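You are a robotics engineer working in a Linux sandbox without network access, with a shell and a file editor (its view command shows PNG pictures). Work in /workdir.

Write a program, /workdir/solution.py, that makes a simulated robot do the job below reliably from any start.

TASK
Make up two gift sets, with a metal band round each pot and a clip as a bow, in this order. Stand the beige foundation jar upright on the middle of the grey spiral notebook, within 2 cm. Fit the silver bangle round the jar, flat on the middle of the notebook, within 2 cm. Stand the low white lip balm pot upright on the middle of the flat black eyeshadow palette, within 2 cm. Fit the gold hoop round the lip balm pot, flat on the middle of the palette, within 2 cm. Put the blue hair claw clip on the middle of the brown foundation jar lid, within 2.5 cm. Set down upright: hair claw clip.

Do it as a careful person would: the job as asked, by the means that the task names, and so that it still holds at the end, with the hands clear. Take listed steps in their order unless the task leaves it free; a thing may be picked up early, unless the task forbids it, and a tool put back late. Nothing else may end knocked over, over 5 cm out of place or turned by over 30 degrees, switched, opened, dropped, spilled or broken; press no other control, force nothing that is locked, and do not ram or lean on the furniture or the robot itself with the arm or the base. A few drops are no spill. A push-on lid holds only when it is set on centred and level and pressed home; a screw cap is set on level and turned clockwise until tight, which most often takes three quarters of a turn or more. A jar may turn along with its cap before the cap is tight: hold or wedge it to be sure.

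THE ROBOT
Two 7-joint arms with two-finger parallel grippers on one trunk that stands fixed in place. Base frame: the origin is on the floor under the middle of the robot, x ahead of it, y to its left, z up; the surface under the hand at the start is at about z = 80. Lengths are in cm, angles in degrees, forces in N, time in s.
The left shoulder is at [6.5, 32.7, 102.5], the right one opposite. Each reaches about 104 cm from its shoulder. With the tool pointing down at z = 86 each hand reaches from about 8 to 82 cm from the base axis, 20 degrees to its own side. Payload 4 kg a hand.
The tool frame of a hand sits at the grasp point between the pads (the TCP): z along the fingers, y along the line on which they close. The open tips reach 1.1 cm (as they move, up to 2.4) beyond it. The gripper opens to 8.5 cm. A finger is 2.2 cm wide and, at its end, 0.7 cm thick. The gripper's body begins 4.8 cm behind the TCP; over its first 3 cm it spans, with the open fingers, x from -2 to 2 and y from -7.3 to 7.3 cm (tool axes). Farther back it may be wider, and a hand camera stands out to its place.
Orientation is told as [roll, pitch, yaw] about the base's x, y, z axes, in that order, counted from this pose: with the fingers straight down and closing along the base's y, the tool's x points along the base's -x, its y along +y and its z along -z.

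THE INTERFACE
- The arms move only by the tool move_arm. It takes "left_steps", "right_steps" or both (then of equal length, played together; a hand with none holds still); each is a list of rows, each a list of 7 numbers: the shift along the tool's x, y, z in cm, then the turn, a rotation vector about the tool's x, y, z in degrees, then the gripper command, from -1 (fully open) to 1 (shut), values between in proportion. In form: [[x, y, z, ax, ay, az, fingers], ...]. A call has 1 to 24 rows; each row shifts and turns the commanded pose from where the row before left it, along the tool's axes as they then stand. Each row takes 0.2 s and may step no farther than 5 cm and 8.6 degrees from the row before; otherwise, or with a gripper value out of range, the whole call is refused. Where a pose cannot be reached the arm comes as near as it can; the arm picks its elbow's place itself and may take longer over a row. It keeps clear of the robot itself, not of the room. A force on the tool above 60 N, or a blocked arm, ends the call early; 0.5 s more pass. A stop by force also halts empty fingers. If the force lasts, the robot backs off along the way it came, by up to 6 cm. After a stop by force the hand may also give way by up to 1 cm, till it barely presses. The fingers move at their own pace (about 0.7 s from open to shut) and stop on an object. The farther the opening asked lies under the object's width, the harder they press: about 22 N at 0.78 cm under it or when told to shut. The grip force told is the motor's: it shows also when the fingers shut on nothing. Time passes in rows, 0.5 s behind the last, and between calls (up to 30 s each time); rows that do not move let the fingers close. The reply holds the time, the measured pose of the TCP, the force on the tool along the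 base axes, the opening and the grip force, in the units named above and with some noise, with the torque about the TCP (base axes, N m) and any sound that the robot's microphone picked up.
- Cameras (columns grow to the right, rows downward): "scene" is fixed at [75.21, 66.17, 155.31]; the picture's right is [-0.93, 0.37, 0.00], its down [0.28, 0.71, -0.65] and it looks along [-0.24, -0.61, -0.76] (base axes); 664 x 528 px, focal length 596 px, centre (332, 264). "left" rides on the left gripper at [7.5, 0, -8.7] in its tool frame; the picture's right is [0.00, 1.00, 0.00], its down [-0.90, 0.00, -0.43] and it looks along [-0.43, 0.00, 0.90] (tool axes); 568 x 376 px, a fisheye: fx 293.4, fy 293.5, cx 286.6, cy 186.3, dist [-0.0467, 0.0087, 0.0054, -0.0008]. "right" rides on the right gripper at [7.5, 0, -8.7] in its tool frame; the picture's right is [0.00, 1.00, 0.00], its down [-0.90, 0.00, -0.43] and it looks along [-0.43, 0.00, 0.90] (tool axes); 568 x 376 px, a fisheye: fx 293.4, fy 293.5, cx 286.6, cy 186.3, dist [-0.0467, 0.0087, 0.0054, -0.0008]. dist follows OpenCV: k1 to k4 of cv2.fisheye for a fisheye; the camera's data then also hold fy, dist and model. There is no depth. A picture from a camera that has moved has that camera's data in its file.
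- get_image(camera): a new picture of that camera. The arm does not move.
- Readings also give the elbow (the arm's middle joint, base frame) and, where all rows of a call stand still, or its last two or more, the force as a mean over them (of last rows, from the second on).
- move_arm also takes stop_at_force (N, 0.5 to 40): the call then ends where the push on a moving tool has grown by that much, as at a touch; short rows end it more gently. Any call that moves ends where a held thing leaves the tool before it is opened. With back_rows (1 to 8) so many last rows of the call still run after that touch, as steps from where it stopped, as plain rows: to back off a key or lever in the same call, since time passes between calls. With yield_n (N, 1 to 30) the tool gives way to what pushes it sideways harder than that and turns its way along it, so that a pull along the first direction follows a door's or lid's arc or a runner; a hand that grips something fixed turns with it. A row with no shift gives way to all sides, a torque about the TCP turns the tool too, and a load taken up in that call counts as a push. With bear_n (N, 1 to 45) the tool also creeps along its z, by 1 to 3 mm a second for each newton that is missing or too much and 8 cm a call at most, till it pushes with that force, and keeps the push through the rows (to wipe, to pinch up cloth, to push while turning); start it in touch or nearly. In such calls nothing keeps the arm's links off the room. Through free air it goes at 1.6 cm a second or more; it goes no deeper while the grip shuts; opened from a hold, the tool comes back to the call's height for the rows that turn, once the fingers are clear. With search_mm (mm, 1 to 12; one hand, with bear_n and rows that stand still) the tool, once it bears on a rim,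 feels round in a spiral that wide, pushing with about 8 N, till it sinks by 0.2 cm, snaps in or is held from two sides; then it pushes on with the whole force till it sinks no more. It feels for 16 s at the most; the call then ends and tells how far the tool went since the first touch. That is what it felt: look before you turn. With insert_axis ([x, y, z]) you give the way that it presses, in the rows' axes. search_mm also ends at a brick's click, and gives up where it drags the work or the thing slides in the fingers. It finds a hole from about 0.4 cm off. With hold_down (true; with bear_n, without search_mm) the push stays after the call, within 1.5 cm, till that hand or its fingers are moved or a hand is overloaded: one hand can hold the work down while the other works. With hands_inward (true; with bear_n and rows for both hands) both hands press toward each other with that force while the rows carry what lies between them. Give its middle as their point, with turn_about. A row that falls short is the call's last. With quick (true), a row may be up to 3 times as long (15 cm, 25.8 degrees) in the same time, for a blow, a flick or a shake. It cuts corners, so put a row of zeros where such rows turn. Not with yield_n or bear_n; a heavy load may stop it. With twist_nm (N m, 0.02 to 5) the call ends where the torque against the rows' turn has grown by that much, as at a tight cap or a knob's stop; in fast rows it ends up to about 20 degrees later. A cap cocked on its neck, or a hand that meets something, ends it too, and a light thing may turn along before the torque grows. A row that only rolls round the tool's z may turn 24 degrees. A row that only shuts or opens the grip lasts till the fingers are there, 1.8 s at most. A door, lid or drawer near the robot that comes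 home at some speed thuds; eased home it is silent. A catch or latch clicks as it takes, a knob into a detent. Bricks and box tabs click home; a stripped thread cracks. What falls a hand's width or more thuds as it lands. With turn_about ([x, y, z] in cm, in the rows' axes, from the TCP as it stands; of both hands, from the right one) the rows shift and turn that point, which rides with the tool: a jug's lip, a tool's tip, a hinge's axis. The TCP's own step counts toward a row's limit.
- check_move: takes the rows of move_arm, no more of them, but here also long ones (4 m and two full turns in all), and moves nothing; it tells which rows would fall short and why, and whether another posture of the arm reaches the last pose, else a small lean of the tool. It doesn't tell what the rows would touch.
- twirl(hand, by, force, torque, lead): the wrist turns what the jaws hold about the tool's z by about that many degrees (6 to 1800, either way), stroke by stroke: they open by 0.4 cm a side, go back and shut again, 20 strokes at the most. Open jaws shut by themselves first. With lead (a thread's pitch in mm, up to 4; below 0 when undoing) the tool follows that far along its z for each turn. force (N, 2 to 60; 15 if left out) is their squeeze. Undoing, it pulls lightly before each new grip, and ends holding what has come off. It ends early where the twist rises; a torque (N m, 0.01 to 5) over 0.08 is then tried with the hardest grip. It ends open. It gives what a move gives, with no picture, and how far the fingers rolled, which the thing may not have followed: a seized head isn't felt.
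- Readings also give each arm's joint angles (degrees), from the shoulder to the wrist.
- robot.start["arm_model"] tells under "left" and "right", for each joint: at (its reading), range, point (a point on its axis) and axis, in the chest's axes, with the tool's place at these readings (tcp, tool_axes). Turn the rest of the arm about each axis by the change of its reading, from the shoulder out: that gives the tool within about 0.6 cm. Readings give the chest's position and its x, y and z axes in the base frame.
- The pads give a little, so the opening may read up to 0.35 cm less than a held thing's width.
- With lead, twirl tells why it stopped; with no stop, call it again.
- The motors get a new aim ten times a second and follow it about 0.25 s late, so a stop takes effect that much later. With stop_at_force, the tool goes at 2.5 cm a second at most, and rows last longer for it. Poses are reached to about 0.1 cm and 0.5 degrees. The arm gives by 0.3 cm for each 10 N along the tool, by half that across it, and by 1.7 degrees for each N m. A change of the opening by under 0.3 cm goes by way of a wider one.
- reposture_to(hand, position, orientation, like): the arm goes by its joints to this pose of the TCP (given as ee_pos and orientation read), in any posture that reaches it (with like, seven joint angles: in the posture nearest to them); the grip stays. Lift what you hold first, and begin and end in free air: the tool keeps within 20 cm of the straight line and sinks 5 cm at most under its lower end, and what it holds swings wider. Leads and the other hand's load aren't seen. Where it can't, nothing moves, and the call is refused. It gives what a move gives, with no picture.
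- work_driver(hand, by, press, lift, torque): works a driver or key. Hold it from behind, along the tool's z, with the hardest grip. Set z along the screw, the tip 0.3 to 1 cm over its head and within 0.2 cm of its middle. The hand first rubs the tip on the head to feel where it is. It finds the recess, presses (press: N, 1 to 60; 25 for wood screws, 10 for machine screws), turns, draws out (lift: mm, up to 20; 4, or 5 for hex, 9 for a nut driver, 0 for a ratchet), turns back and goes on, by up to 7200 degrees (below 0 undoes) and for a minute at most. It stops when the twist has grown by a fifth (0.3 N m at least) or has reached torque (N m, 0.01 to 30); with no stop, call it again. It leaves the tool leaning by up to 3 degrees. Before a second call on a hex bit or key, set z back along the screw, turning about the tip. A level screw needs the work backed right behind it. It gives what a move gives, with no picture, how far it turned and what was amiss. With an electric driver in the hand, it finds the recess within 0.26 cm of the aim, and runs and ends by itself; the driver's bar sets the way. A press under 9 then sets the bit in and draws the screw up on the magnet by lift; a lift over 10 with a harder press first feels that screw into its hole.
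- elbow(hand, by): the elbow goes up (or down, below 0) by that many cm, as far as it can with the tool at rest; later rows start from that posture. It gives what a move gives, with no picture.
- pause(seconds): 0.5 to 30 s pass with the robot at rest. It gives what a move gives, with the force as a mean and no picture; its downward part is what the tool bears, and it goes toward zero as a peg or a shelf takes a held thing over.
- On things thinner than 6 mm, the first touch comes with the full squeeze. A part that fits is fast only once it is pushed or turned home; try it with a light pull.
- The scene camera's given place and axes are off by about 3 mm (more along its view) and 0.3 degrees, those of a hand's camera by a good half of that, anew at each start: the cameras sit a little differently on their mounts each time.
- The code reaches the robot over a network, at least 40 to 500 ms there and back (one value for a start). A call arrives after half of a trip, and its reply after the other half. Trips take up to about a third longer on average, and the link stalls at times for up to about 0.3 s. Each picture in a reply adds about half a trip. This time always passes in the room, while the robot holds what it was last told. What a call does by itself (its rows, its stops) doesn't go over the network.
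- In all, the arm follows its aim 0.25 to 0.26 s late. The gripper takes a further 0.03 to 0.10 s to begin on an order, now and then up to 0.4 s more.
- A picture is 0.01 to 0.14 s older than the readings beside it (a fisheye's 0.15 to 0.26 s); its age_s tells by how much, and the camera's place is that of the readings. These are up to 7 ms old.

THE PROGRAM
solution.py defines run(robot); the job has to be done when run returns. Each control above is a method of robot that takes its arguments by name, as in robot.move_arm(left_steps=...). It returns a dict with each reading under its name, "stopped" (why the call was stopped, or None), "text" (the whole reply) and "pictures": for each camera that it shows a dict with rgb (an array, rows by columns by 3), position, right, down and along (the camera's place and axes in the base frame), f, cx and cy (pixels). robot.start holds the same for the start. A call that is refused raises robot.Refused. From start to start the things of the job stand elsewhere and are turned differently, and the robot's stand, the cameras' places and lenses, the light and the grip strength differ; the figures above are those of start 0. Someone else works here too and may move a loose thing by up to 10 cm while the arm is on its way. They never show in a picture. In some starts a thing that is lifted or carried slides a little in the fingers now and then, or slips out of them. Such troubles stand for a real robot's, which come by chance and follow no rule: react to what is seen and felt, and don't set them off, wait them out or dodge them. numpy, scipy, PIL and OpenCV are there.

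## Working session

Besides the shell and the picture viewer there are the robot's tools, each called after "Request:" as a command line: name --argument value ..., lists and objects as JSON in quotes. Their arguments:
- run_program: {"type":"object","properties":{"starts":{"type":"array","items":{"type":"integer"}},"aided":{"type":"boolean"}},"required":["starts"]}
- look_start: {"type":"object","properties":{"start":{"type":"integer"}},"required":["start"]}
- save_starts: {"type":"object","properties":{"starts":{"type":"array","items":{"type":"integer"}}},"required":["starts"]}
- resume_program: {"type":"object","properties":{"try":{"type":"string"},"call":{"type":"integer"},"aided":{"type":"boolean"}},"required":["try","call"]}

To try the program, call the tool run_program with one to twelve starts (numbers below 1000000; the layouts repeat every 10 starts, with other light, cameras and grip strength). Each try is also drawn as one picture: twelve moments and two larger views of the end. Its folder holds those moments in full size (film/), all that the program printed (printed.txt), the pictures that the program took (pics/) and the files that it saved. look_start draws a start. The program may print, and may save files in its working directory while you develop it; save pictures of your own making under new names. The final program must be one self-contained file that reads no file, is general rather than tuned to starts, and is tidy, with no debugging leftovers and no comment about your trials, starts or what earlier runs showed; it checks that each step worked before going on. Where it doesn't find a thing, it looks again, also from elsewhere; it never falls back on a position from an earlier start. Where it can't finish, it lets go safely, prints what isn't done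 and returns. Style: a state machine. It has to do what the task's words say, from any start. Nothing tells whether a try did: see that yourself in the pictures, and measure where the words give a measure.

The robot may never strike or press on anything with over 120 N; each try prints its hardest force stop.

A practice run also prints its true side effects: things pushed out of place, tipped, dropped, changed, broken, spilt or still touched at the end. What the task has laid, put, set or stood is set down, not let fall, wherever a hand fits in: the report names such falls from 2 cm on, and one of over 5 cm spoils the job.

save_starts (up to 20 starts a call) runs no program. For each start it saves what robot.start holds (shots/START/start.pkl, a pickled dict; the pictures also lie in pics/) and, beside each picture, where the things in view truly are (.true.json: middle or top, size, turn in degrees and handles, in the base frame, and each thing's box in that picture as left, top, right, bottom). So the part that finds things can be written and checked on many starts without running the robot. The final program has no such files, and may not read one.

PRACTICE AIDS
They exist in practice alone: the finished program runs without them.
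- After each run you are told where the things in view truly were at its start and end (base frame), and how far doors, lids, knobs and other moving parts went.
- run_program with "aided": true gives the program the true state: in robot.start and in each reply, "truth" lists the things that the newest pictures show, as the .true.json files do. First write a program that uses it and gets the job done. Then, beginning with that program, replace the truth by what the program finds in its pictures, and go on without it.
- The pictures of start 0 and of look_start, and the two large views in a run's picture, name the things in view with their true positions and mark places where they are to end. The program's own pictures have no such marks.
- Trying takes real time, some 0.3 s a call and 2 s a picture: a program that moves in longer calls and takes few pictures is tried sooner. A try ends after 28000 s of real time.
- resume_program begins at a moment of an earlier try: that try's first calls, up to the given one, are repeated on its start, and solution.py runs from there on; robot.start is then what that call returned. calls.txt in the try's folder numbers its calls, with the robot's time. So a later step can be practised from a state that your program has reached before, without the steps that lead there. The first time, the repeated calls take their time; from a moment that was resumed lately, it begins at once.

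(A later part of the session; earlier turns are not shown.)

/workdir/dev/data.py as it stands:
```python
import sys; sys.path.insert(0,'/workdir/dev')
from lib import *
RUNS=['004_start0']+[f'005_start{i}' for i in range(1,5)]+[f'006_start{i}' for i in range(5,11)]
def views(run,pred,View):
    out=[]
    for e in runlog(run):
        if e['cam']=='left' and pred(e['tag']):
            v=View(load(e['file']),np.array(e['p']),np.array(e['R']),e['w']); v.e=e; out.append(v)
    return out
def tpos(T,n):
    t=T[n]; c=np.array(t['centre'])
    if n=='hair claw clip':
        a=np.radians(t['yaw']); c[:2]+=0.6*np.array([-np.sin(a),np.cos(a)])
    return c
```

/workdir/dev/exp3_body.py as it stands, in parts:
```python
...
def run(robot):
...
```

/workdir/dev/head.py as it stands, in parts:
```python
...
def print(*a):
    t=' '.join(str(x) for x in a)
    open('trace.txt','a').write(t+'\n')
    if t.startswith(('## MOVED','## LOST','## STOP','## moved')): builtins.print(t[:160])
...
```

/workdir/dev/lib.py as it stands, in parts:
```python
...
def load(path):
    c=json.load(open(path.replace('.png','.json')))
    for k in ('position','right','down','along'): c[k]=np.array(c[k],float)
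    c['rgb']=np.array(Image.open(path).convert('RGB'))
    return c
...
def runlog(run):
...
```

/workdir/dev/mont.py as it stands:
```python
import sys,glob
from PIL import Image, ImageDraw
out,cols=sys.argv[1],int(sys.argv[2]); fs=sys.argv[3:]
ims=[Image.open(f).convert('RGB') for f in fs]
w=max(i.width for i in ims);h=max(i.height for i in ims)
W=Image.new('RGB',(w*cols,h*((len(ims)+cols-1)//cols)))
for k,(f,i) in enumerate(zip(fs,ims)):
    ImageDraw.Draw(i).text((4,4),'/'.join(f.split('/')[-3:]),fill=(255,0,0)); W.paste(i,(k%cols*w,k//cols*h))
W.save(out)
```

```bash
cd /workdir/dev; cat aided2.py; echo ------; cat head.py; echo ------; cat exp3_body.py
```

```text
import numpy as np, time, pickle, json
from scipy.spatial.transform import Rotation as Rot
import builtins
def print(*a):
    t=' '.join(str(x) for x in a)
    open('trace.txt','a').write(t+'\n')
    if t.startswith(('## MOVED','## LOST','## STOP','## moved')): builtins.print(t[:160])
R0=np.diag([-1.,1.,-1.])
def frame(heading,tilt,flip=True):
    R=Rot.from_euler('z',heading,degrees=True).as_matrix()@Rot.from_euler('y',-tilt,degrees=True).as_matrix()@R0
    return R@np.diag([-1.,-1.,1.]) if flip else R
def rpy(R): return [float(a) for a in Rot.from_matrix(R@R0).as_euler('xyz',degrees=True)]
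def tip(w): return np.sqrt(5.75**2-(w/2-0.55)**2)-3.32
UP=np.array([0,0,1.])
class Arm:
    def __init__(s,robot,side):
        s.robot=robot;s.side=side;s.r=robot.start;s.g=1-2*min(s.r[side+'_width'],8.5)/8.5; s.sync()
    def sync(s): s.cp,s.cR=s.p,s.R
    @property
    def p(s): return np.array(s.r[s.side+'_ee_pos'])
    @property
    def w(s): return s.r[s.side+'_width']
    @property
    def R(s): return Rot.from_euler('xyz',s.r[s.side+'_orientation'],degrees=True).as_matrix()@R0
    def rows(s,p,R,step=4,turn=8):
        p0,Rc=s.cp,s.cR; rv=Rot.from_matrix(Rc.T@R).as_rotvec(degrees=True)
        n=int(max(1,np.ceil(np.linalg.norm(p-p0)/step),np.ceil(np.linalg.norm(rv)/turn)))
        out=[]
        for i in range(n):
            out.append([*map(float,Rc.T@(p-p0)/n),*map(float,rv/n),float(s.g)]); Rc=Rc@Rot.from_rotvec(rv/n,degrees=True).as_matrix()
        return out
    def go(s,p,R=None,step=3,tag='',**kw):
        p=np.array(p,float); R=s.cR if R is None else R
        rows=s.rows(p,R,step)
        for i in range(0,len(rows),24):
            s.r=s.robot.move_arm(**{s.side+'_steps':rows[i:i+24]},**kw)
            if s.r['stopped']: break
        if s.r['stopped']: s.sync()
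        else: s.cp,s.cR=p,R
        s.show(p,R,tag); return s.r['stopped']
    def show(s,p,R,tag=''):
        print(' ',tag,'t',s.r['t'],'at',s.p,'err',np.round(s.p-p,2),round(np.degrees(Rot.from_matrix(s.R.T@R).magnitude()),1),'q',np.round(s.r[s.side+'_joint angles']).astype(int),'F',s.r[s.side+'_force'],'w',s.r[s.side+'_width'],s.r[s.side+'_grasp_force'],(s.r['stopped'] or '')[:110],[l for l in s.r['text'].split('\n') if 'sound' in l or 'heard' in l or 'short' in l])
    def grip(s,w):
        s.g=1-2*w/8.5
        s.r=s.robot.move_arm(**{s.side+'_steps':[[0,0,0,0,0,0,s.g]]})
        print('  grip',w,'->',s.r[s.side+'_width'],s.r[s.side+'_grasp_force'],s.r[s.side+'_force'],s.p,s.r['stopped'])
    def repose(s,p,R,like=None):
        kw={} if like is None else {'like':like}
        s.r=s.robot.reposture_to(hand=s.side,position=[float(a) for a in p],orientation=rpy(R),**kw); s.cp,s.cR=np.array(p,float),R; s.show(np.array(p),R)
T={}; LOG=[]
def note(r,held=None):
    for t in r.get('truth',[]):
        k=t['name']
        if k=='hair claw clip' and t['size'][0]<4: continue
        if k=='hair claw jaw': continue
        if k in T and 'lid' not in k and k!=held and np.linalg.norm(np.array(T[k]['centre'])-t['centre'])>0.45: print('## MOVED',k,T[k]['centre'],'->',t['centre'],t.get('tilt'),T[k].get('yaw'),t.get('yaw'))
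        T[k]=t
def pos(k): return np.array(T[k]['centre'])
class Lost(Exception): pass
def run(robot):
    L,Rr=Arm(robot,'left'),Arm(robot,'right')
    note(robot.start); S={'held':None}
    def look(tag,cams=('left',)):
        L.r=robot.pause(seconds=0.5)
        for c in cams:
            r=robot.get_image(camera=c); note(r,S['held'])
            LOG.append(dict(tag=tag,cam=c,seen=r['truth'],truth=dict(T),p=L.p.tolist(),R=L.R.tolist(),w=L.w))
        json.dump(LOG,open('log.json','w'))
        if S['held']:
            t=T[S['held']]; print('## inhand',tag,np.round(L.R.T@(pos(S['held'])-L.p),2),'tilt',t['tilt'],'w',L.w,'z',t['centre'][2])
    def elbow():
        q=L.r['left_joint angles']
        if abs(q[2])>15:
            try: L.r=robot.elbow(hand='left',by=30); L.show(L.cp,L.cR,'elbow')
            except robot.Refused as e: print('refused',e)
    def trim(p,n=2):
        for k in range(n):
            e=L.p-p
            if np.linalg.norm(e)<0.1: break
            L.go(L.cp-e,tag='trim'); print('## trim',np.round(e,2),'->',np.round(L.p-p,2))
    Rr.go([28,-28,108])
    L.repose([42,30,108],frame(0,35),[0,10,0,90,0,60,0])
    look('home',('left','scene'))
    j=pos('foundation jar'); U=np.array([1,1,0])/2**.5; V=np.array([1,-1,0])/2**.5; j0=j*[1,1,0]
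    SH=np.array([6.5,32.7])
    def bearing(p): return np.degrees(np.arctan2(p[1]-SH[1],p[0]-SH[0]))
    for du,hd,tl in ((12,-45,40),(-1,-45,40),(-14,-35,40),(-27,-35,35),(-40,-40,30)):
        L.go(j0+du*U-7*V+103*UP,frame(hd,tl)); look('survey')
    elbow()
    L.go(j0-27*U+17*V+102*UP,frame(-25,30)); look('survey2')
    def go(*a,**k):
        st=L.go(*a,**k)
        if S['held'] and L.r['left_grasp_force']<5:
            look('lost',('left','scene')); n=S['held']; print('## LOST',n,T[n]['centre'],T[n]['tilt'],'hand',L.p,st); S['held']=None; raise Lost()
        if st and 'as much' not in st: print('## STOP',st)
    def pick(name,width,open_,h,Rf,pad,xy=None):
        print('## PICK',name)
        L.grip(open_); xy=xy or (lambda: pos(name)[:2])
        for k in range(4):
            c=xy(); R=Rf(); tgt=np.array([*c,h()])-R@pad
            go(tgt-4*R[:,2]+5*UP,R,tag='hover'); look('hover '+name)
            if np.linalg.norm(xy()-c)>0.3: print('## moved at hover'); continue
            go(tgt+3.5*UP,R,step=2,tag='pre'); look('pre '+name)
            if np.linalg.norm(xy()-c)<0.3: break
            print('## moved at pre'); go(L.cp+6*UP); look('relook',('left','scene'))
        go(tgt+0.8*UP,R,step=1,tag='down',stop_at_force=5); trim(tgt+0.8*UP)
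        go(L.cp-0.8*UP,R,step=1,tag='down',stop_at_force=5)
        L.grip(max(0,width-1.0)); S['held']=name; look('held '+name)
        go(L.cp+1.5*UP,step=1,tag='lift'); look('lifted '+name)
    def put(name,goal,h,R,pad,open_,above):
        print('## PUT',name)
        for k in range(3):
            c=goal(); tgt=np.array([*c,h])-R@pad
            go(tgt+(above+4)*UP,R,tag='high'); look('high '+name)
            if np.linalg.norm(goal()-c)>0.3: continue
            go(tgt+above*UP,R,tag='over'); trim(tgt+above*UP); look('over '+name)
            if np.linalg.norm(goal()-c)<0.3: break
        print('## held at',T[name]['centre'],T[name]['tilt'],'goal',c)
        go(L.cp-above*UP,R,step=0.8,tag='lower',stop_at_force=3)
        L.grip(open_); 
        L.go(L.cp+3*UP,step=1.5);L.go(L.cp+2*UP-4*R[:,2]); look('after '+name,('left','scene')); S['held']=None
        print('## put at',T[name]['centre'],T[name]['tilt'],'goal',goal())
    def up(z): go([*L.cp[:2],max(z,L.cp[2])],tag='up')
    nb=lambda: pos('spiral notebook')[:2]; pal=lambda: pos('eyeshadow palette')[:2]
    def base(n): return T[n]['foot_top_z'][0]
    def jar():
        n='foundation jar'; home=np.linalg.norm(pos(n)[:2]-j[:2])<11 and (pos(n)-j)@U>-4
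        pad=np.array([0,0,tip(4.7)-1.9]); R=frame(-70 if home else bearing(pos(n)),32)
        up(98); go([*(j[:2]+[-14,-8]),98],frame(-40,32),tag='via')
        pick(n,4.7,6.0,lambda:base(n)+4,lambda:R,pad)
        up(93)
        if home: go([*(j[:2]+[-12,-8]),93],frame(-50,32),tag='via')
        R=frame(bearing(nb()),32); go([*nb(),93],R,tag='via')
        put(n,nb,85.1-0.5,R,pad,6.5,2.5)
    def ring(name,D,pot,bz,potH):
        c=pos(name); t=22 if np.linalg.norm(c[:2]-SH)<75 else 32
        Rf=lambda: frame(bearing(pos(name)),t); pad=np.array([-1.0,0,tip(D)])
        up(94); go([*(c[:2]-2),94],Rf()); elbow()
        pick(name,D,min(8.5,D+1.2),lambda:base(name),Rf,pad)
        up(bz+potH+3); R=frame(bearing(pos(pot)),t)
        put(name,lambda: pos(pot)[:2],bz+(0.5 if D>7 else 0.2),R,pad,min(8.5,D+1.2),potH+1.2)
    def pot():
        n='lip balm pot'; home=(pos(n)-j)@U>-9
        up(96); go([*(j[:2]+[-12,-6]),96],frame(-50,38),tag='via'); elbow()
        pad=np.array([0,0,tip(4.5)-1.1]); R=frame(-75 if home else -50,38)
        pick(n,4.5,5.6,lambda:base(n)+1.9,lambda:R,pad)
        go(L.cp+[-2,2,3]); up(91)
        if home: go([*(j[:2]+[-12,-8]),91],frame(-65,38),tag='via')
        R=frame(-70,38); go([*pal(),91],R,tag='via')
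        put(n,pal,81.9+1.5-0.5,R,pad,6.0,2.5)
    def clipxy():
        t=T['hair claw clip']; a=np.radians(t['yaw']); return np.array(t['centre'][:2])+0.6*np.array([-np.sin(a),np.cos(a)])
    def clip():
        n='hair claw clip'; Rf=lambda: frame((T[n]['yaw']+100)%180-100,15); pad=np.array([0,0,tip(2.5)-1.2]); c=clipxy()
        up(96); go([*(c+[-5,-5]),96],frame(0,15)); elbow(); go([*(c+[-3,-3]),94],Rf())
        pick(n,2.4,4.2,lambda:base(n)+1.7,Rf,pad,clipxy)
        go(L.cp+[-1,-1,4]);up(92); R=frame(bearing(nb()),15); go([*(c+[-6,-6]),92],frame(10,15))
        put(n,lambda: pos('foundation jar')[:2],87.1+1.7-0.3,R,pad,4.5,2.5)
    for f in (jar,lambda: ring('bangle',7.4,'foundation jar',81.1,6.0),pot,lambda: ring('hoop earring',6.0,'lip balm pot',81.5,2.6),clip):
        for k in range(3):
            try: f(); break
            except Lost: L.grip(8.5); L.go([*L.cp[:2],100]); look('relook',('left','scene'))
    up(102); L.go([42,30,108],frame(0,15)); look('end',('scene',))
------
import numpy as np, time, pickle, json
from scipy.spatial.transform import Rotation as Rot
import builtins
def print(*a):
    t=' '.join(str(x) for x in a)
    open('trace.txt','a').write(t+'\n')
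    if t.startswith(('## MOVED','## LOST','## STOP','## moved')): builtins.print(t[:160])
R0=np.diag([-1.,1.,-1.])
def frame(heading,tilt,flip=True):
    R=Rot.from_euler('z',heading,degrees=True).as_matrix()@Rot.from_euler('y',-tilt,degrees=True).as_matrix()@R0
    return R@np.diag([-1.,-1.,1.]) if flip else R
def rpy(R): return [float(a) for a in Rot.from_matrix(R@R0).as_euler('xyz',degrees=True)]
def tip(w): return np.sqrt(5.75**2-(w/2-0.55)**2)-3.32
UP=np.array([0,0,1.])
class Arm:
    def __init__(s,robot,side):
        s.robot=robot;s.side=side;s.r=robot.start;s.g=1-2*min(s.r[side+'_width'],8.5)/8.5; s.sync()
    def sync(s): s.cp,s.cR=s.p,s.R
    @property
    def p(s): return np.array(s.r[s.side+'_ee_pos'])
    @property
    def w(s): return s.r[s.side+'_width']
    @property
    def R(s): return Rot.from_euler('xyz',s.r[s.side+'_orientation'],degrees=True).as_matrix()@R0
    def rows(s,p,R,step=4,turn=8):
        p0,Rc=s.cp,s.cR; rv=Rot.from_matrix(Rc.T@R).as_rotvec(degrees=True)
        n=int(max(1,np.ceil(np.linalg.norm(p-p0)/step),np.ceil(np.linalg.norm(rv)/turn)))
        out=[]
        for i in range(n):
            out.append([*map(float,Rc.T@(p-p0)/n),*map(float,rv/n),float(s.g)]); Rc=Rc@Rot.from_rotvec(rv/n,degrees=True).as_matrix()
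        return out
    def go(s,p,R=None,step=3,tag='',**kw):
        p=np.array(p,float); R=s.cR if R is None else R
        rows=s.rows(p,R,step)
        for i in range(0,len(rows),24):
            s.r=s.robot.move_arm(**{s.side+'_steps':rows[i:i+24]},**kw)
            if s.r['stopped']: break
        if s.r['stopped']: s.sync()
        else: s.cp,s.cR=p,R
        s.show(p,R,tag); return s.r['stopped']
    def show(s,p,R,tag=''):
        print(' ',tag,'t',s.r['t'],'at',s.p,'err',np.round(s.p-p,2),round(np.degrees(Rot.from_matrix(s.R.T@R).magnitude()),1),'q',np.round(s.r[s.side+'_joint angles']).astype(int),'F',s.r[s.side+'_force'],'w',s.r[s.side+'_width'],s.r[s.side+'_grasp_force'],(s.r['stopped'] or '')[:110],[l for l in s.r['text'].split('\n') if 'sound' in l or 'heard' in l or 'short' in l])
    def grip(s,w):
        s.g=1-2*w/8.5
        s.r=s.robot.move_arm(**{s.side+'_steps':[[0,0,0,0,0,0,s.g]]})
        print('  grip',w,'->',s.r[s.side+'_width'],s.r[s.side+'_grasp_force'],s.r[s.side+'_force'],s.p,s.r['stopped'])
    def repose(s,p,R,like=None):
        kw={} if like is None else {'like':like}
        s.r=s.robot.reposture_to(hand=s.side,position=[float(a) for a in p],orientation=rpy(R),**kw); s.cp,s.cR=np.array(p,float),R; s.show(np.array(p),R)
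T={}; LOG=[]
def note(r,held=None):
    for t in r.get('truth',[]):
        k=t['name']
        if k=='hair claw clip' and t['size'][0]<4: continue
        if k=='hair claw jaw': continue
        if k in T and 'lid' not in k and k!=held and np.linalg.norm(np.array(T[k]['centre'])-t['centre'])>0.45: print('## MOVED',k,T[k]['centre'],'->',t['centre'],t.get('tilt'),T[k].get('yaw'),t.get('yaw'))
        T[k]=t
def pos(k): return np.array(T[k]['centre'])
------
SH=np.array([6.5,32.7,102.5])
def run(robot):
    L,Rr=Arm(robot,'left'),Arm(robot,'right')
    note(robot.start); S={'held':None}
    def look(tag,cams=('left',)):
        for c in cams:
            r=robot.get_image(camera=c)
            for t in r['truth']: T[t['name']]=t
            LOG.append(dict(tag=tag,cam=c,seen=r['truth'],truth=dict(T),p=L.p.tolist(),R=L.R.tolist(),w=L.w))
        json.dump(LOG,open('log.json','w'))
    def elbow():
        q=L.r['left_joint angles']
        if abs(q[2])>15:
            try: L.r=robot.elbow(hand='left',by=30); L.show(L.cp,L.cR,'elbow')
            except robot.Refused as e: print('refused',e)
    def trim(p,n=2):
        for k in range(n):
            e=L.p-p
            if np.linalg.norm(e)<0.1: break
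            L.go(L.cp-e,tag='trim')
    def bearing(p): return np.degrees(np.arctan2(p[1]-SH[1],p[0]-SH[0]))
    Rr.go([28,-28,108])
    L.repose([42,30,108],frame(0,35),[0,10,0,90,0,60,0])
    L.go([55,5,103],frame(-30,35)); elbow(); look('survey',('left','scene'))
    nb=pos('spiral notebook')
    def cycle(name,D,t,rel,home):
        op=min(8.5,D+1.2); L.grip(op)
        xo=-1.1+float(np.clip(0.07/np.tan(np.radians(t+0.01)),0.3,1.1))
        for k in range(3):
            c=pos(name); b=bearing(c); z0=T[name]['foot_top_z'][0]
            sgn=1 if T[name]['tilt']<90 else 1
            hd=b+((T[name]['yaw']+rel-b+15)%30-15); R=frame(hd,t)
            low=np.array([*c[:2],z0])-R@np.array([xo,0,tip(D)]); low[2]=z0+tip(op)*np.cos(np.radians(t))+1.1*np.sin(np.radians(t))
            if k or np.linalg.norm(L.cp-low)>9: L.go([*L.cp[:2],max(L.cp[2],93)]); L.go(low-8*R[:,2],R,tag='hover')
            L.go(low+1.5*UP,R,tag='pre',step=2); trim(low+1.5*UP)
            if z0>80.5: break
            look('pre '+name)
            if np.linalg.norm(pos(name)-c)<0.3: break
        L.go(L.cp-2.0*UP,step=0.5,tag='touch',stop_at_force=3); zt=L.p[2]-low[2]
        L.grip(D-1.5); w=L.w; start=L.cp.copy(); ok=True; n=0; ev=[]
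        off=L.cp-np.array([*c[:2],z0]); goal=np.array([*home,81.1])+off
        path=[start+1.5*UP,start+8*UP,goal+8*UP,goal+[4,0,8],goal+[-4,3,4],goal+[0,-3,8],goal+4*UP,goal+1.2*UP]
        for q in path:
            L.go(q,tag='carry'); n+=1
            if L.r['left_grasp_force']<15 or abs(L.w-w)>0.05: ev.append((n,L.w,round(L.r['left_grasp_force']))); w=L.w
            if L.w<D-0.7: ok=False; break
        if ok:
            L.go(L.cp-1.5*UP,step=0.5,stop_at_force=3); L.go(L.cp+0.2*UP); L.grip(op); L.go(L.cp-5*R[:,2]); look('after')
        else:
            L.go([*L.cp[:2],100]); L.go([55,5,103],frame(-30,35)); look('relook',('left','scene'))
        builtins.print(name[:4],'t',t,'rel',rel,'zt %.2f'%zt,'w',w,ev,'OK' if ok else 'LOST')
        return T[name]['tilt'] in (0,1,179,180)
    a=np.radians(T['spiral notebook']['yaw']); ax=np.array([-np.sin(a),np.cos(a)])
    for name,D,home in (('hoop earring',6.0,nb[:2]+5*ax),('bangle',7.4,nb[:2]-5*ax)):
        for t,rel in ((24,15),(20,8),(20,-8),(12,8),(12,-4),(20,4),(0,4),(0,-8),(12,0),(20,0)):
            if not cycle(name,D,t,rel,home): break
    L.go([*L.cp[:2],100]); L.go([42,30,108],frame(0,15))
```

```bash
cd /workdir; ls runs/006_start8 runs/006_start8/film; cat runs/006_start8/printed.txt | head -40; python -c "
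import pickle
s=pickle.load(open('shots/0/start.pkl','rb'))
for k,v in s.items():
    if k not in('pictures','text'): print(k,repr(v)[:1500])
print({c:list(p) for c,p in s['pictures'].items()})
"; ls shots
```

```text
runs/006_start8:
calls.txt
film
film.png
log.json
pics
printed.txt
solution.py
trace.txt

runs/006_start8/film:
00_0s.png
01_23s.png
02_41s.png
03_63s.png
04_85s.png
05_106s.png
06_126s.png
07_151s.png
08_175s.png
09_201s.png
10_228s.png
11_247s.png
## LOST hoop earring [55.3, 17.2, 83.4] 36 hand [55.41 18.1  89.05] stopped in row 2 (left hand): the held thing left the tool; the commanded pose is now the me
## MOVED lip balm pot [55.6, 18.0, 82.6] -> [55.6, 17.3, 82.6] 0 -120.0 -120.0
## LOST hoop earring [55.4, 17.0, 82.9] 26 hand [55.47 17.18 84.39] stopped in row 2 (left hand): the held thing left the tool; the commanded pose is now the me
## MOVED hoop earring [55.4, 17.0, 82.9] -> [55.4, 17.2, 81.7] 0 89.0 88.0
## LOST hoop earring [55.5, 17.3, 81.7] 0 hand [55.41 17.01 87.61] None
stopped None
t 0.0
left_ee_pos [42.54, 33.9, 106.21]
left_orientation [0.0, -0.1, 0.1]
left_force [-1.1, 0.0, -0.8]
left_ft_torque [0.02, 0.02, 0.02]
left_width 8.5
left_grasp_force 0.1
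left_joint angles [118.0, -36.7, 80.7, 96.4, 36.2, 90.3, 140.6]
left_elbow [18.45, 54.23, 136.56]
right_ee_pos [45.01, -9.44, 108.5]
right_orientation [0.0, 0.0, 0.0]
right_force [0.8, -0.8, 0.5]
right_ft_torque [0.02, 0.01, -0.04]
right_width 8.52
right_grasp_force 0.1
right_joint angles [16.6, 21.4, -22.1, 74.4, 7.9, 85.7, 142.1]
right_elbow [20.88, -29.22, 141.62]
chest position [0.0, -0.01, 102.47]
chest axes [[1.0, 0.0002, 0.0], [-0.0002, 1.0, 0.0], [0.0, 0.0, 1.0]]
arm_model {'left': {'at': [118.02, -36.72, 80.65, 96.45, 36.19, 90.3, 140.57], 'range': [[-175.0, 175.0], [-126.0, 126.0], [-175.0, 175.0], [2.0, 145.0], [-175.0, 175.0], [-117.0, 117.0], [-175.0, 175.0]], 'point': [[6.0, 33.0, -12.84], [6.47, 32.75, 0.0], [12.95, 43.55, 16.86], [18.53, 54.26, 34.1], [34.32, 40.64, 34.61], [42.5, 33.91, 34.68], [42.51, 33.89, 17.94]], 'axis': [[0.0, 0.0, -1.0], [0.8828, -0.4698, 0.0], [0.2809, 0.5278, 0.8016], [0.515, 0.6219, -0.5899], [0.7732, -0.6341, 0.0065], [0.6342, 0.7732, 0.0006], [0.0014, -0.0003, -1.0]], 'slides': [False, False, False, False, False, False, False], 'tcp': [42.53, 33.89, 3.73], 'tool_axes': [[-1.0, -0.0013, -0.0014], [-0.0013, 1.0, -0.0003], [0.0014, -0.0003, -1.0]]}, 'right': {'at': [16.65, 21.42, -22.06, 74.36, 7.91, 85.71, 142.1], 'range': [[-175.0, 175.0], [-126.0, 126.0], [-175.0, 175.0], [2.0, 145.0], [-175.0, 175.0], [-117.0, 117.0], [-175.0, 175.0]], 'point': [[6.0, -33.0, -12.84], [6.15, -33.52, 0.0], [13.7, -31.93, 19.59], [20.67, -29.22, 39.26], [36.69, -15.95, 37.79], [45.01, -9.45, 36.99], [45.0, -9.43, 20.25]], 'axis': [[0.0, 0.0, 1.0], [-0.2865, 0.9581, 0.0], [-0.3498, -0.1046, -0.931], [-0.6004, 0.7878, 0.1371], [-0.7868, -0.6127, 0.0748], [-0.6144, 0.789, -0.0001], [-0.0001, 0.0001, 1.0]], 'slides': [False, False, False, False, False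, False, False], 'tcp': [45.0, -9.43, 6.04], 'tool_axes': [[-1.0, -0.0002, -0.0001], [-0.0002, 1.0, -0.0001], [0.0001, -0.0001, -1.0]]}}
{'scene': ['position', 'right', 'down', 'along', 'f', 'cx', 'cy', 'age_s', 'rgb'], 'right': ['position', 'right', 'down', 'along', 'f', 'cx', 'cy', 'fy', 'dist', 'model', 'age_s', 'rgb'], 'left': ['position', 'right', 'down', 'along', 'f', 'cx', 'cy', 'fy', 'dist', 'model', 'age_s', 'rgb']}
0
1
10
11
12
13
14
15
16
17
18
19
2
3
4
5
6
7
8
9
```

View /workdir/start0/pics/000_scene.png

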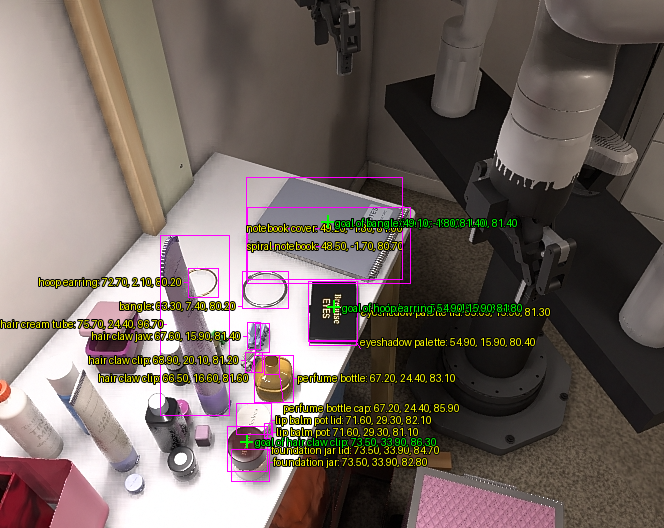

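```bash
cd /workdir; python - <<'E'
import sys; sys.path.insert(0,'dev')
from data import *
L=runlog('006_start8')
for i,e in enumerate(L[:24]): print(i,e['tag'],e['cam'],e['file'].split('/')[-1],np.round(e['p'],1),e['w'])
fs=[e['file'] for e in L if e['cam']=='left'][:9]
import subprocess; subprocess.run(['python','dev/mont.py','v/a.png','3',*fs])
print(json.dumps(L[-1]['truth'])[:3000])
E
cat dev/t_loc.py
```

```text
0 home left 005_left.png [ 42.  30. 108.] 8.55
1 home scene 006_scene.png [ 42.  30. 108.] 8.55
2 survey left 009_left.png [ 76.9  47.5 103.1] 8.55
3 survey left 013_left.png [ 67.7  38.2 102.9] 8.55
4 survey left 016_left.png [ 58.6  29.  103. ] 8.55
5 survey left 020_left.png [ 49.3  19.7 103. ] 8.55
6 survey left 023_left.png [ 40.2  10.6 102.9] 8.55
7 survey2 left 028_left.png [ 66.4   2.8 102.2] 8.55
8 hover foundation jar left 035_left.png [72.7 36.1 92.6] 6.05
9 pre foundation jar left 039_left.png [73.4 34.  87.8] 6.05
10 held foundation jar left 044_left.png [73.4 34.  84.2] 4.68
11 lifted foundation jar left 048_left.png [73.4 34.  85.7] 4.68
12 high foundation jar left 055_left.png [48.5 -1.7 91.3] 4.68
13 over foundation jar left 058_left.png [48.4 -1.6 87.4] 4.68
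14 after foundation jar left 065_left.png [46.6 -0.3 93.7] 6.48
15 after foundation jar scene 066_scene.png [46.6 -0.3 93.7] 6.48
16 hover bangle left 073_left.png [68.8 -6.5 90.4] 8.52
17 pre bangle left 076_left.png [70.  -7.3 84.9] 8.52
18 held bangle left 083_left.png [70.1 -7.3 81.9] 7.35
19 lifted bangle left 087_left.png [70.1 -7.3 83.3] 7.35
20 high bangle left 091_left.png [48.8 -1.9 94.5] 7.35
21 over bangle left 095_left.png [48.9 -1.9 90.6] 7.35
22 after bangle left 102_left.png [47.7 -0.9 92.1] 8.52
23 after bangle scene 103_scene.png [47.7 -0.9 92.1] 8.52
{"foundation jar": {"name": "foundation jar", "centre": [48.5, -1.7, 83.9], "size": [4.7, 4.7, 5.6], "yaw": -89.0, "tilt": 0, "foot_top_z": [81.1, 86.7]}, "spiral notebook": {"name": "spiral notebook", "centre": [48.5, -1.7, 80.7], "size": [18.0, 23.3, 1.4], "yaw": -135.0, "tilt": 0, "foot_top_z": [80.0, 81.4]}, "bangle": {"name": "bangle", "centre": [48.4, -1.5, 81.3], "size": [7.4, 7.4, 0.5], "yaw": -32.0, "tilt": 0, "foot_top_z": [81.1, 81.6]}, "lip balm pot": {"name": "lip balm pot", "centre": [55.4, 17.0, 82.6], "size": [4.5, 4.5, 2.2], "yaw": -119.0, "tilt": 0, "foot_top_z": [81.5, 83.7]}, "eyeshadow palette": {"name": "eyeshadow palette", "centre": [55.6, 18.0, 80.4], "size": [11.0, 7.0, 0.9], "yaw": -135.0, "tilt": 0, "foot_top_z": [80.0, 80.9]}, "hoop earring": {"name": "hoop earring", "centre": [55.5, 17.3, 81.7], "size": [6.0, 6.0, 0.3], "yaw": 88.0, "tilt": 0, "foot_top_z": [81.5, 81.8]}, "hair claw clip": {"name": "hair claw clip", "centre": [48.9, -1.3, 88.7], "size": [4.1, 1.2, 3.2], "yaw": 141.0, "tilt": 0, "foot_top_z": [87.1, 90.2]}, "foundation jar lid": {"name": "foundation jar lid", "centre": [48.5, -1.7, 85.8], "size": [4.7, 4.7, 2.6], "yaw": -89.0, "tilt": 0, "foot_top_z": [84.5, 87.1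]}, "notebook cover": {"name": "notebook cover", "centre": [49.2, -1.8, 81.0], "handles": [[57.0, -9.6, 81.0]], "moves": "turns", "axis": [-0.71, -0.71, 0.0], "pivot": [41.1, 6.3, 80.9], "now": -0.0, "shut_open": [0.0, 180.0]}, "eyeshadow palette lid": {"name": "eyeshadow palette lid", "centre": [55.6, 18.0, 81.3], "handles": [[53.1, 20.5, 81.3]], "moves": "turns", "axis": [0.71, 0.71, 0.0], "pivot": [58.1, 15.5, 81.0], "now": -0.0, "shut_open": [0.0, 120.0]}, "perfume bottle cap": {"name": "perfume bottle cap", "centre": [67.2, 24.4, 85.9], "size": [1.9, 1.9, 1.7], "yaw": -120.0, "tilt": 0, "foot_top_z": [85.1, 86.8]}, "perfume bottle": {"name": "perfume bottle", "centre": [67.2, 24.4, 83.1], "size": [5.1, 5.1, 6.3], "yaw": -120.0, "tilt": 0, "foot_top_z": [80.0, 86.3]}, "hair cream tube": {"name": "hair cream tube", "centre": [75.7, 24.4, 96.7], "size": [5.3, 3.9, 32.5], "yaw": -117.0, "tilt": 0, "foot_top_z": [80.4, 112.9]}, "lip balm pot lid": {"name": "lip balm pot lid", "centre": [55.4, 17.0, 83.6], "size": [4.5, 4.5, 1.0], "yaw": -119.0, "tilt": 0, "foot_top_z": [83.1, 84.1]}, "cologne bottle cap": {"name": "cologne bottle cap", "centre": [81.9, 27.2, 90.2], "size": [2.1, 2.1, 1.8], "yaw": -115.0, "tilt": 0, "foot_top_z": [89.3, 91.1]}, "eyeliner pot lid": {"name": "eyeliner pot lid", "centre": [81.5, 31.6, 82.7], "size": [3.3, 3.3, 1.4], "yaw": -120.0, "tilt": 0, "foot_top_z": [82.0, 83.4]}, "eyeliner pot": {"name": "eyeliner pot", "centre": [81.5, 31.6, 81.5], "size": [3.3, 3.3, 3.0], "yaw": -120.0, "tilt": 0, "foot_top_z": [80.0, 83.0]}, "hand cream tube": {"name": "hand cream tube", "centre": [88.5, 27.5, 90.0], "size": [3.8, 3.4, 19.1], "yaw": -115.0, "tilt": 0, "foot_top_z": [80.4, 99.5]}, "cologne bottle": {"name": "cologne bottle
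import sys,time; sys.path.insert(0,'dev')
from data import *
from p2 import *
def score(th,e,i,o):
    if th is CLIP: return i-o
    if th is POT: return e*i
    if th.form=='band': return e
    if th is JAR: return e*(0.5+0.5*i)+0.2*(i-o)
    return (e+0.3)*(i-0.5*o)/1.3
TH={t.name:t for t in (JAR,POT,BANGLE,HOOP,CLIP,NOTEBOOK,PALETTE)}
def fit(th,V,c,base,yaw0):
    res=0.15 if th.form=='mat' else 0.06
    P=lattice([*np.round(c[:2]),base+th.face],np.hypot(th.length,th.width)/2+3.5,res); F=evidence(V,P,res,th.colour); best=(-9,)
    near=np.linalg.norm(P[...,:2]-c[:2],axis=-1)<2
    for yaw in ([0] if th.form in('pot','band') else yaw0+np.arange(-30,31,5) if th is CLIP else yaw0+np.arange(-3,4,1)):
        m=match(th,F,res,yaw); s=np.where(near,score(th,*m),-9); k=np.unravel_index(s.argmax(),s.shape)
        if s[k]>best[0]: best=(s[k],P[k][:2]-c[:2],yaw-yaw0,[q[k] for q in m])
    return best
jobs=[('hover',n,n) for n in list(TH)[:5]]+[('pre',n,n) for n in list(TH)[:5]]+[('after',n,n) for n in list(TH)[:5]]+[(t,a,b) for t in('high','over') for a,b in (('foundation jar','spiral notebook'),('bangle','foundation jar'),('lip balm pot','eyeshadow palette'),('hoop earring','lip balm pot'),('hair claw clip','foundation jar'))]+[('over','bangle','bangle'),('over','hoop earring','hoop earring')]
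logs={r:runlog(r) for r in RUNS}
for tag,a,b in jobs:
    out=[]
    for r in RUNS:
        es=[e for e in logs[r] if e['tag']==tag+' '+a and e['cam']=='left']
        if not es: continue
        e=es[-1]
        if b not in [t['name'] for t in e['seen']] and TH[b].form!='mat': continue
        v=View(load(e['file']),np.array(e['p']),np.array(e['R']),e['w']); t=e['truth'][b]
        if t['tilt'] not in (0,1,2,179,180): continue
        s,d,dy,m=fit(TH[b],[v],tpos(e['truth'],b),t['foot_top_z'][0],t['yaw']+(90 if b=='spiral notebook' else 0))
        out.append('%.2f(%+.1f,%+.1f%s)'%(s,*d,'' if TH[b].form in('pot','band') else ',%d'%dy))
    print(tag,a.split()[-1],b.split()[-1],*out,flush=True)
```

View /workdir/v/a.png

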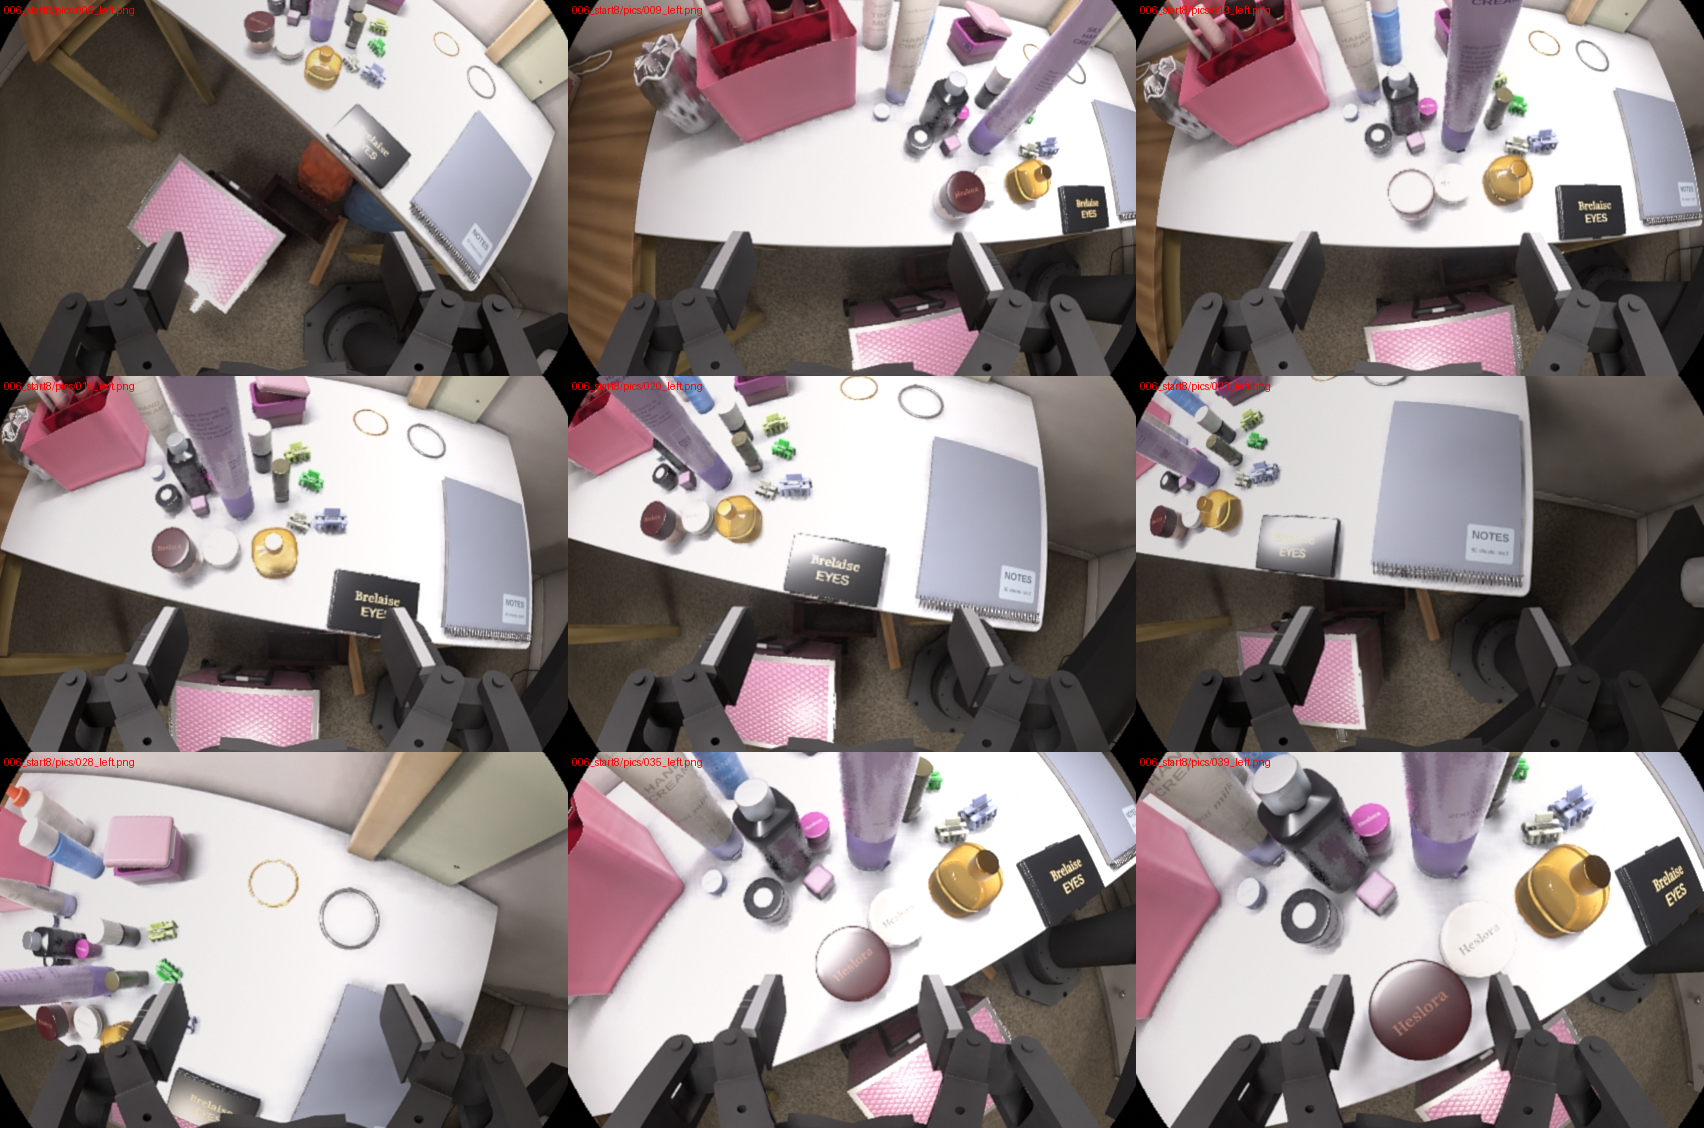

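```bash
cd /workdir; python - <<'E'
import sys; sys.path.insert(0,'dev')
from data import *
for r in RUNS:
    L=runlog(r); T=[e for e in L if e['tag']=='survey2'][-1]['truth']
    o=[]
    for n in ['foundation jar','lip balm pot','bangle','hoop earring','hair claw clip','spiral notebook','eyeshadow palette','hair cream tube']:
        c=tpos(T,n); o.append('%s(%.1f,%.1f)y%d'%(n.split()[-1][:4],(c[0]+c[1])/2**.5,(c[0]-c[1])/2**.5,T[n]['yaw']))
    print(r[4:],*o)
T=runlog('004_start0')[7]['truth']
for k,t in T.items():
    if 'size' in t: c=t['centre']; print(k,'uv %.1f %.1f'%((c[0]+c[1])/2**.5,(c[0]-c[1])/2**.5),t['size'],t['foot_top_z'],t['yaw'])
import pickle
for s in range(10):
    d=pickle.load(open(f'shots/{s}/start.pkl','rb')); print(s,d['left_ee_pos'],d['left_orientation'],d['right_ee_pos'],d['pictures']['scene']['position'])
E
```

```text
Traceback (most recent call last):
  File "<stdin>", line 4, in <module>
IndexError: list index out of range
```

```bash
cd /workdir; python - <<'E'
import sys; sys.path.insert(0,'dev')
from data import *
for r in RUNS:
    L=runlog(r); T=[e for e in L if e['tag'].startswith('survey')][-1]['truth']
    o=[]
    for n in ['foundation jar','lip balm pot','bangle','hoop earring','hair claw clip','spiral notebook','eyeshadow palette','hair cream tube']:
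        c=tpos(T,n); o.append('%s(%.1f,%.1f)y%d'%(n.split()[-1][:4],(c[0]+c[1])/2**.5,(c[0]-c[1])/2**.5,T[n]['yaw']))
    print(r[4:],*o)
T=runlog('004_start0')[7]['truth']
for k,t in T.items():
    if 'size' in t: c=t['centre']; print(k,'uv %.1f %.1f'%((c[0]+c[1])/2**.5,(c[0]-c[1])/2**.5),t['size'],t['foot_top_z'],t['yaw'])
import pickle
for s in range(10):
    d=pickle.load(open(f'shots/{s}/start.pkl','rb')); print(s,d['left_ee_pos'],d['left_orientation'],d['right_ee_pos'],np.round(d['pictures']['scene']['position'],1))
E
```

```text
start0 jar(75.9,28.0)y-120 pot(71.3,29.9)y-125 bang(50.0,39.5)y-65 earr(52.9,49.9)y-64 clip(58.9,35.9)y-125 note(33.1,35.5)y-135 pale(50.1,27.6)y67 tube(70.8,36.3)y-117
start1 jar(80.9,28.0)y-120 pot(76.3,29.9)y-125 bang(58.7,57.7)y25 earr(59.9,45.9)y-29 clip(64.0,35.9)y-125 note(39.7,37.2)y-139 pale(57.0,26.4)y-135 tube(75.7,36.3)y-117
start2 jar(75.9,33.0)y-120 pot(71.3,34.9)y-125 bang(52.6,47.8)y124 earr(56.3,57.6)y22 clip(58.9,40.9)y-125 note(33.1,40.4)y-135 pale(47.7,33.8)y-46 tube(70.7,41.3)y-117
start3 jar(75.9,28.0)y-120 pot(71.3,29.9)y-125 bang(49.1,36.5)y22 earr(52.4,53.0)y15 clip(58.9,35.9)y-125 note(33.1,43.7)y48 pale(52.0,26.5)y-135 tube(70.8,36.3)y-117
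start4 jar(75.9,33.0)y-120 pot(71.3,34.9)y-125 bang(50.1,43.0)y-135 earr(54.4,56.9)y-32 clip(58.9,40.9)y-125 note(33.3,53.5)y132 pale(52.7,33.7)y-139 tube(70.7,41.3)y-117
start5 jar(75.9,28.0)y-120 pot(71.3,29.9)y-125 bang(48.1,37.6)y61 earr(49.3,56.2)y-166 clip(58.9,35.9)y-125 note(33.1,35.5)y-135 pale(52.0,26.5)y-135 tube(70.8,36.3)y-117
start6 jar(75.9,23.0)y-120 pot(71.3,24.9)y-125 bang(52.5,38.4)y-8 earr(53.1,52.3)y141 clip(58.9,30.9)y-125 note(32.2,44.3)y50 pale(49.9,23.4)y-49 tube(70.7,31.3)y-117
start7 jar(80.9,28.0)y-120 pot(76.3,29.9)y-125 bang(52.5,56.2)y167 earr(55.9,38.2)y96 clip(63.9,35.9)y-125 note(38.1,35.4)y-135 pale(55.9,27.9)y35 tube(75.7,36.3)y-117
start8 jar(75.9,28.0)y-120 pot(71.3,29.9)y-125 bang(44.3,54.3)y-26 earr(54.1,55.2)y-175 clip(58.9,35.9)y-125 note(33.1,35.5)y-135 pale(52.0,26.5)y-135 tube(70.8,36.3)y-117
start9 jar(75.9,28.0)y-120 pot(71.3,29.9)y-125 bang(51.0,43.3)y53 earr(51.6,55.3)y5 clip(58.9,35.9)y-125 note(33.2,47.2)y131 pale(52.0,26.5)y-135 tube(70.8,36.3)y-117
start10 jar(75.9,28.0)y-120 pot(71.3,29.9)y-125 bang(50.0,39.5)y-65 earr(52.9,49.9)y-64 clip(58.9,35.9)y-125 note(33.1,35.5)y-135 pale(50.1,27.6)y67 tube(70.8,36.3)y-117
foundation jar uv 75.9 28.0 [4.7, 4.7, 5.6] [80.0, 85.6] -120.0
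spiral notebook uv 33.1 35.5 [18.0, 23.3, 1.4] [80.0, 81.4] -135.0
bangle uv 50.0 39.5 [7.4, 7.4, 0.5] [80.0, 80.5] -65.0
lip balm pot uv 71.3 29.9 [4.5, 4.5, 2.2] [80.0, 82.2] -125.0
eyeshadow palette uv 50.1 27.6 [11.0, 7.0, 0.9] [80.0, 80.9] 67.0
hoop earring uv 52.9 49.9 [6.0, 6.0, 0.3] [80.0, 80.3] -64.0
hair claw clip uv 58.8 35.3 [4.1, 1.2, 3.2] [80.0, 83.2] -125.0
foundation jar lid uv 75.9 28.0 [4.7, 4.7, 2.6] [83.4, 86.0] -120.0
perfume bottle cap uv 64.8 30.3 [1.9, 1.9, 1.7] [85.1, 86.8] -120.0
perfume bottle uv 64.8 30.3 [5.1, 5.1, 6.3] [80.0, 86.3] -120.0
hair cream tube uv 70.8 36.3 [5.3, 3.9, 32.5] [80.4, 112.9] -117.0
lip balm pot lid uv 71.3 29.9 [4.5, 4.5, 1.0] [81.6, 82.6] -125.0
lipstick cap uv 65.6 38.7 [2.1, 2.1, 4.7] [82.6, 87.3] -115.0
serum bottle cap uv 68.9 43.0 [2.7, 2.7, 4.0] [84.6, 88.6] -125.0
cologne bottle cap uv 77.1 38.7 [2.1, 2.1, 1.8] [89.3, 91.1] -115.0
eyeliner pot lid uv 80.0 35.3 [3.3, 3.3, 1.4] [82.0, 83.4] -120.0
eyeliner pot uv 80.0 35.3 [3.3, 3.3, 3.0] [80.0, 83.0] -120.0
cologne bottle uv 77.1 38.7 [3.6, 3.6, 10.6] [80.0, 90.6] -115.0
lash glue box uv 75.6 35.1 [2.0, 1.8, 2.6] [80.0, 82.6] -110.0
0 [42.54, 33.9, 106.21] [0.0, -0.1, 0.1] [45.01, -9.44, 108.5] [ 75.2  66.2 155.3]
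1 [40.28, 36.47, 113.66] [0.0, 0.0, 0.1] [45.25, -8.25, 111.9] [  1.8  48.3 138.2]
2 [37.77, 26.17, 113.39] [0.0, 0.0, 0.0] [43.78, -14.08, 107.06] [ 43.3  79.1 135.5]
3 [44.23, 31.61, 112.99] [0.0, -0.1, 0.1] [44.79, -10.31, 104.59] [ 91.8  54.3 160.8]
4 [47.38, 26.65, 106.11] [0.0, 0.0, 0.0] [45.34, -7.47, 107.81] [ 65.  111.4 159.1]
5 [45.04, 30.43, 106.27] [0.0, 0.0, 0.0] [44.25, -12.54, 105.54] [ 95.1  95.8 221.2]
6 [24.52, 62.23, 108.57] [0.0, 0.0, 0.0] [44.6, -11.11, 104.44] [110.4  78.1 144.8]
7 [40.76, 36.0, 110.2] [0.0, -0.1, 0.1] [45.23, -8.26, 112.49] [ 72.3  63.5 160.4]
8 [42.34, 34.15, 106.78] [0.0, -0.1, 0.1] [37.32, -4.7, 103.87] [ 99.5  77.  181.7]
9 [44.46, 31.27, 106.84] [0.0, -0.1, 0.0] [45.18, -8.55, 111.01] [ 63.9  81.  144.3]
```

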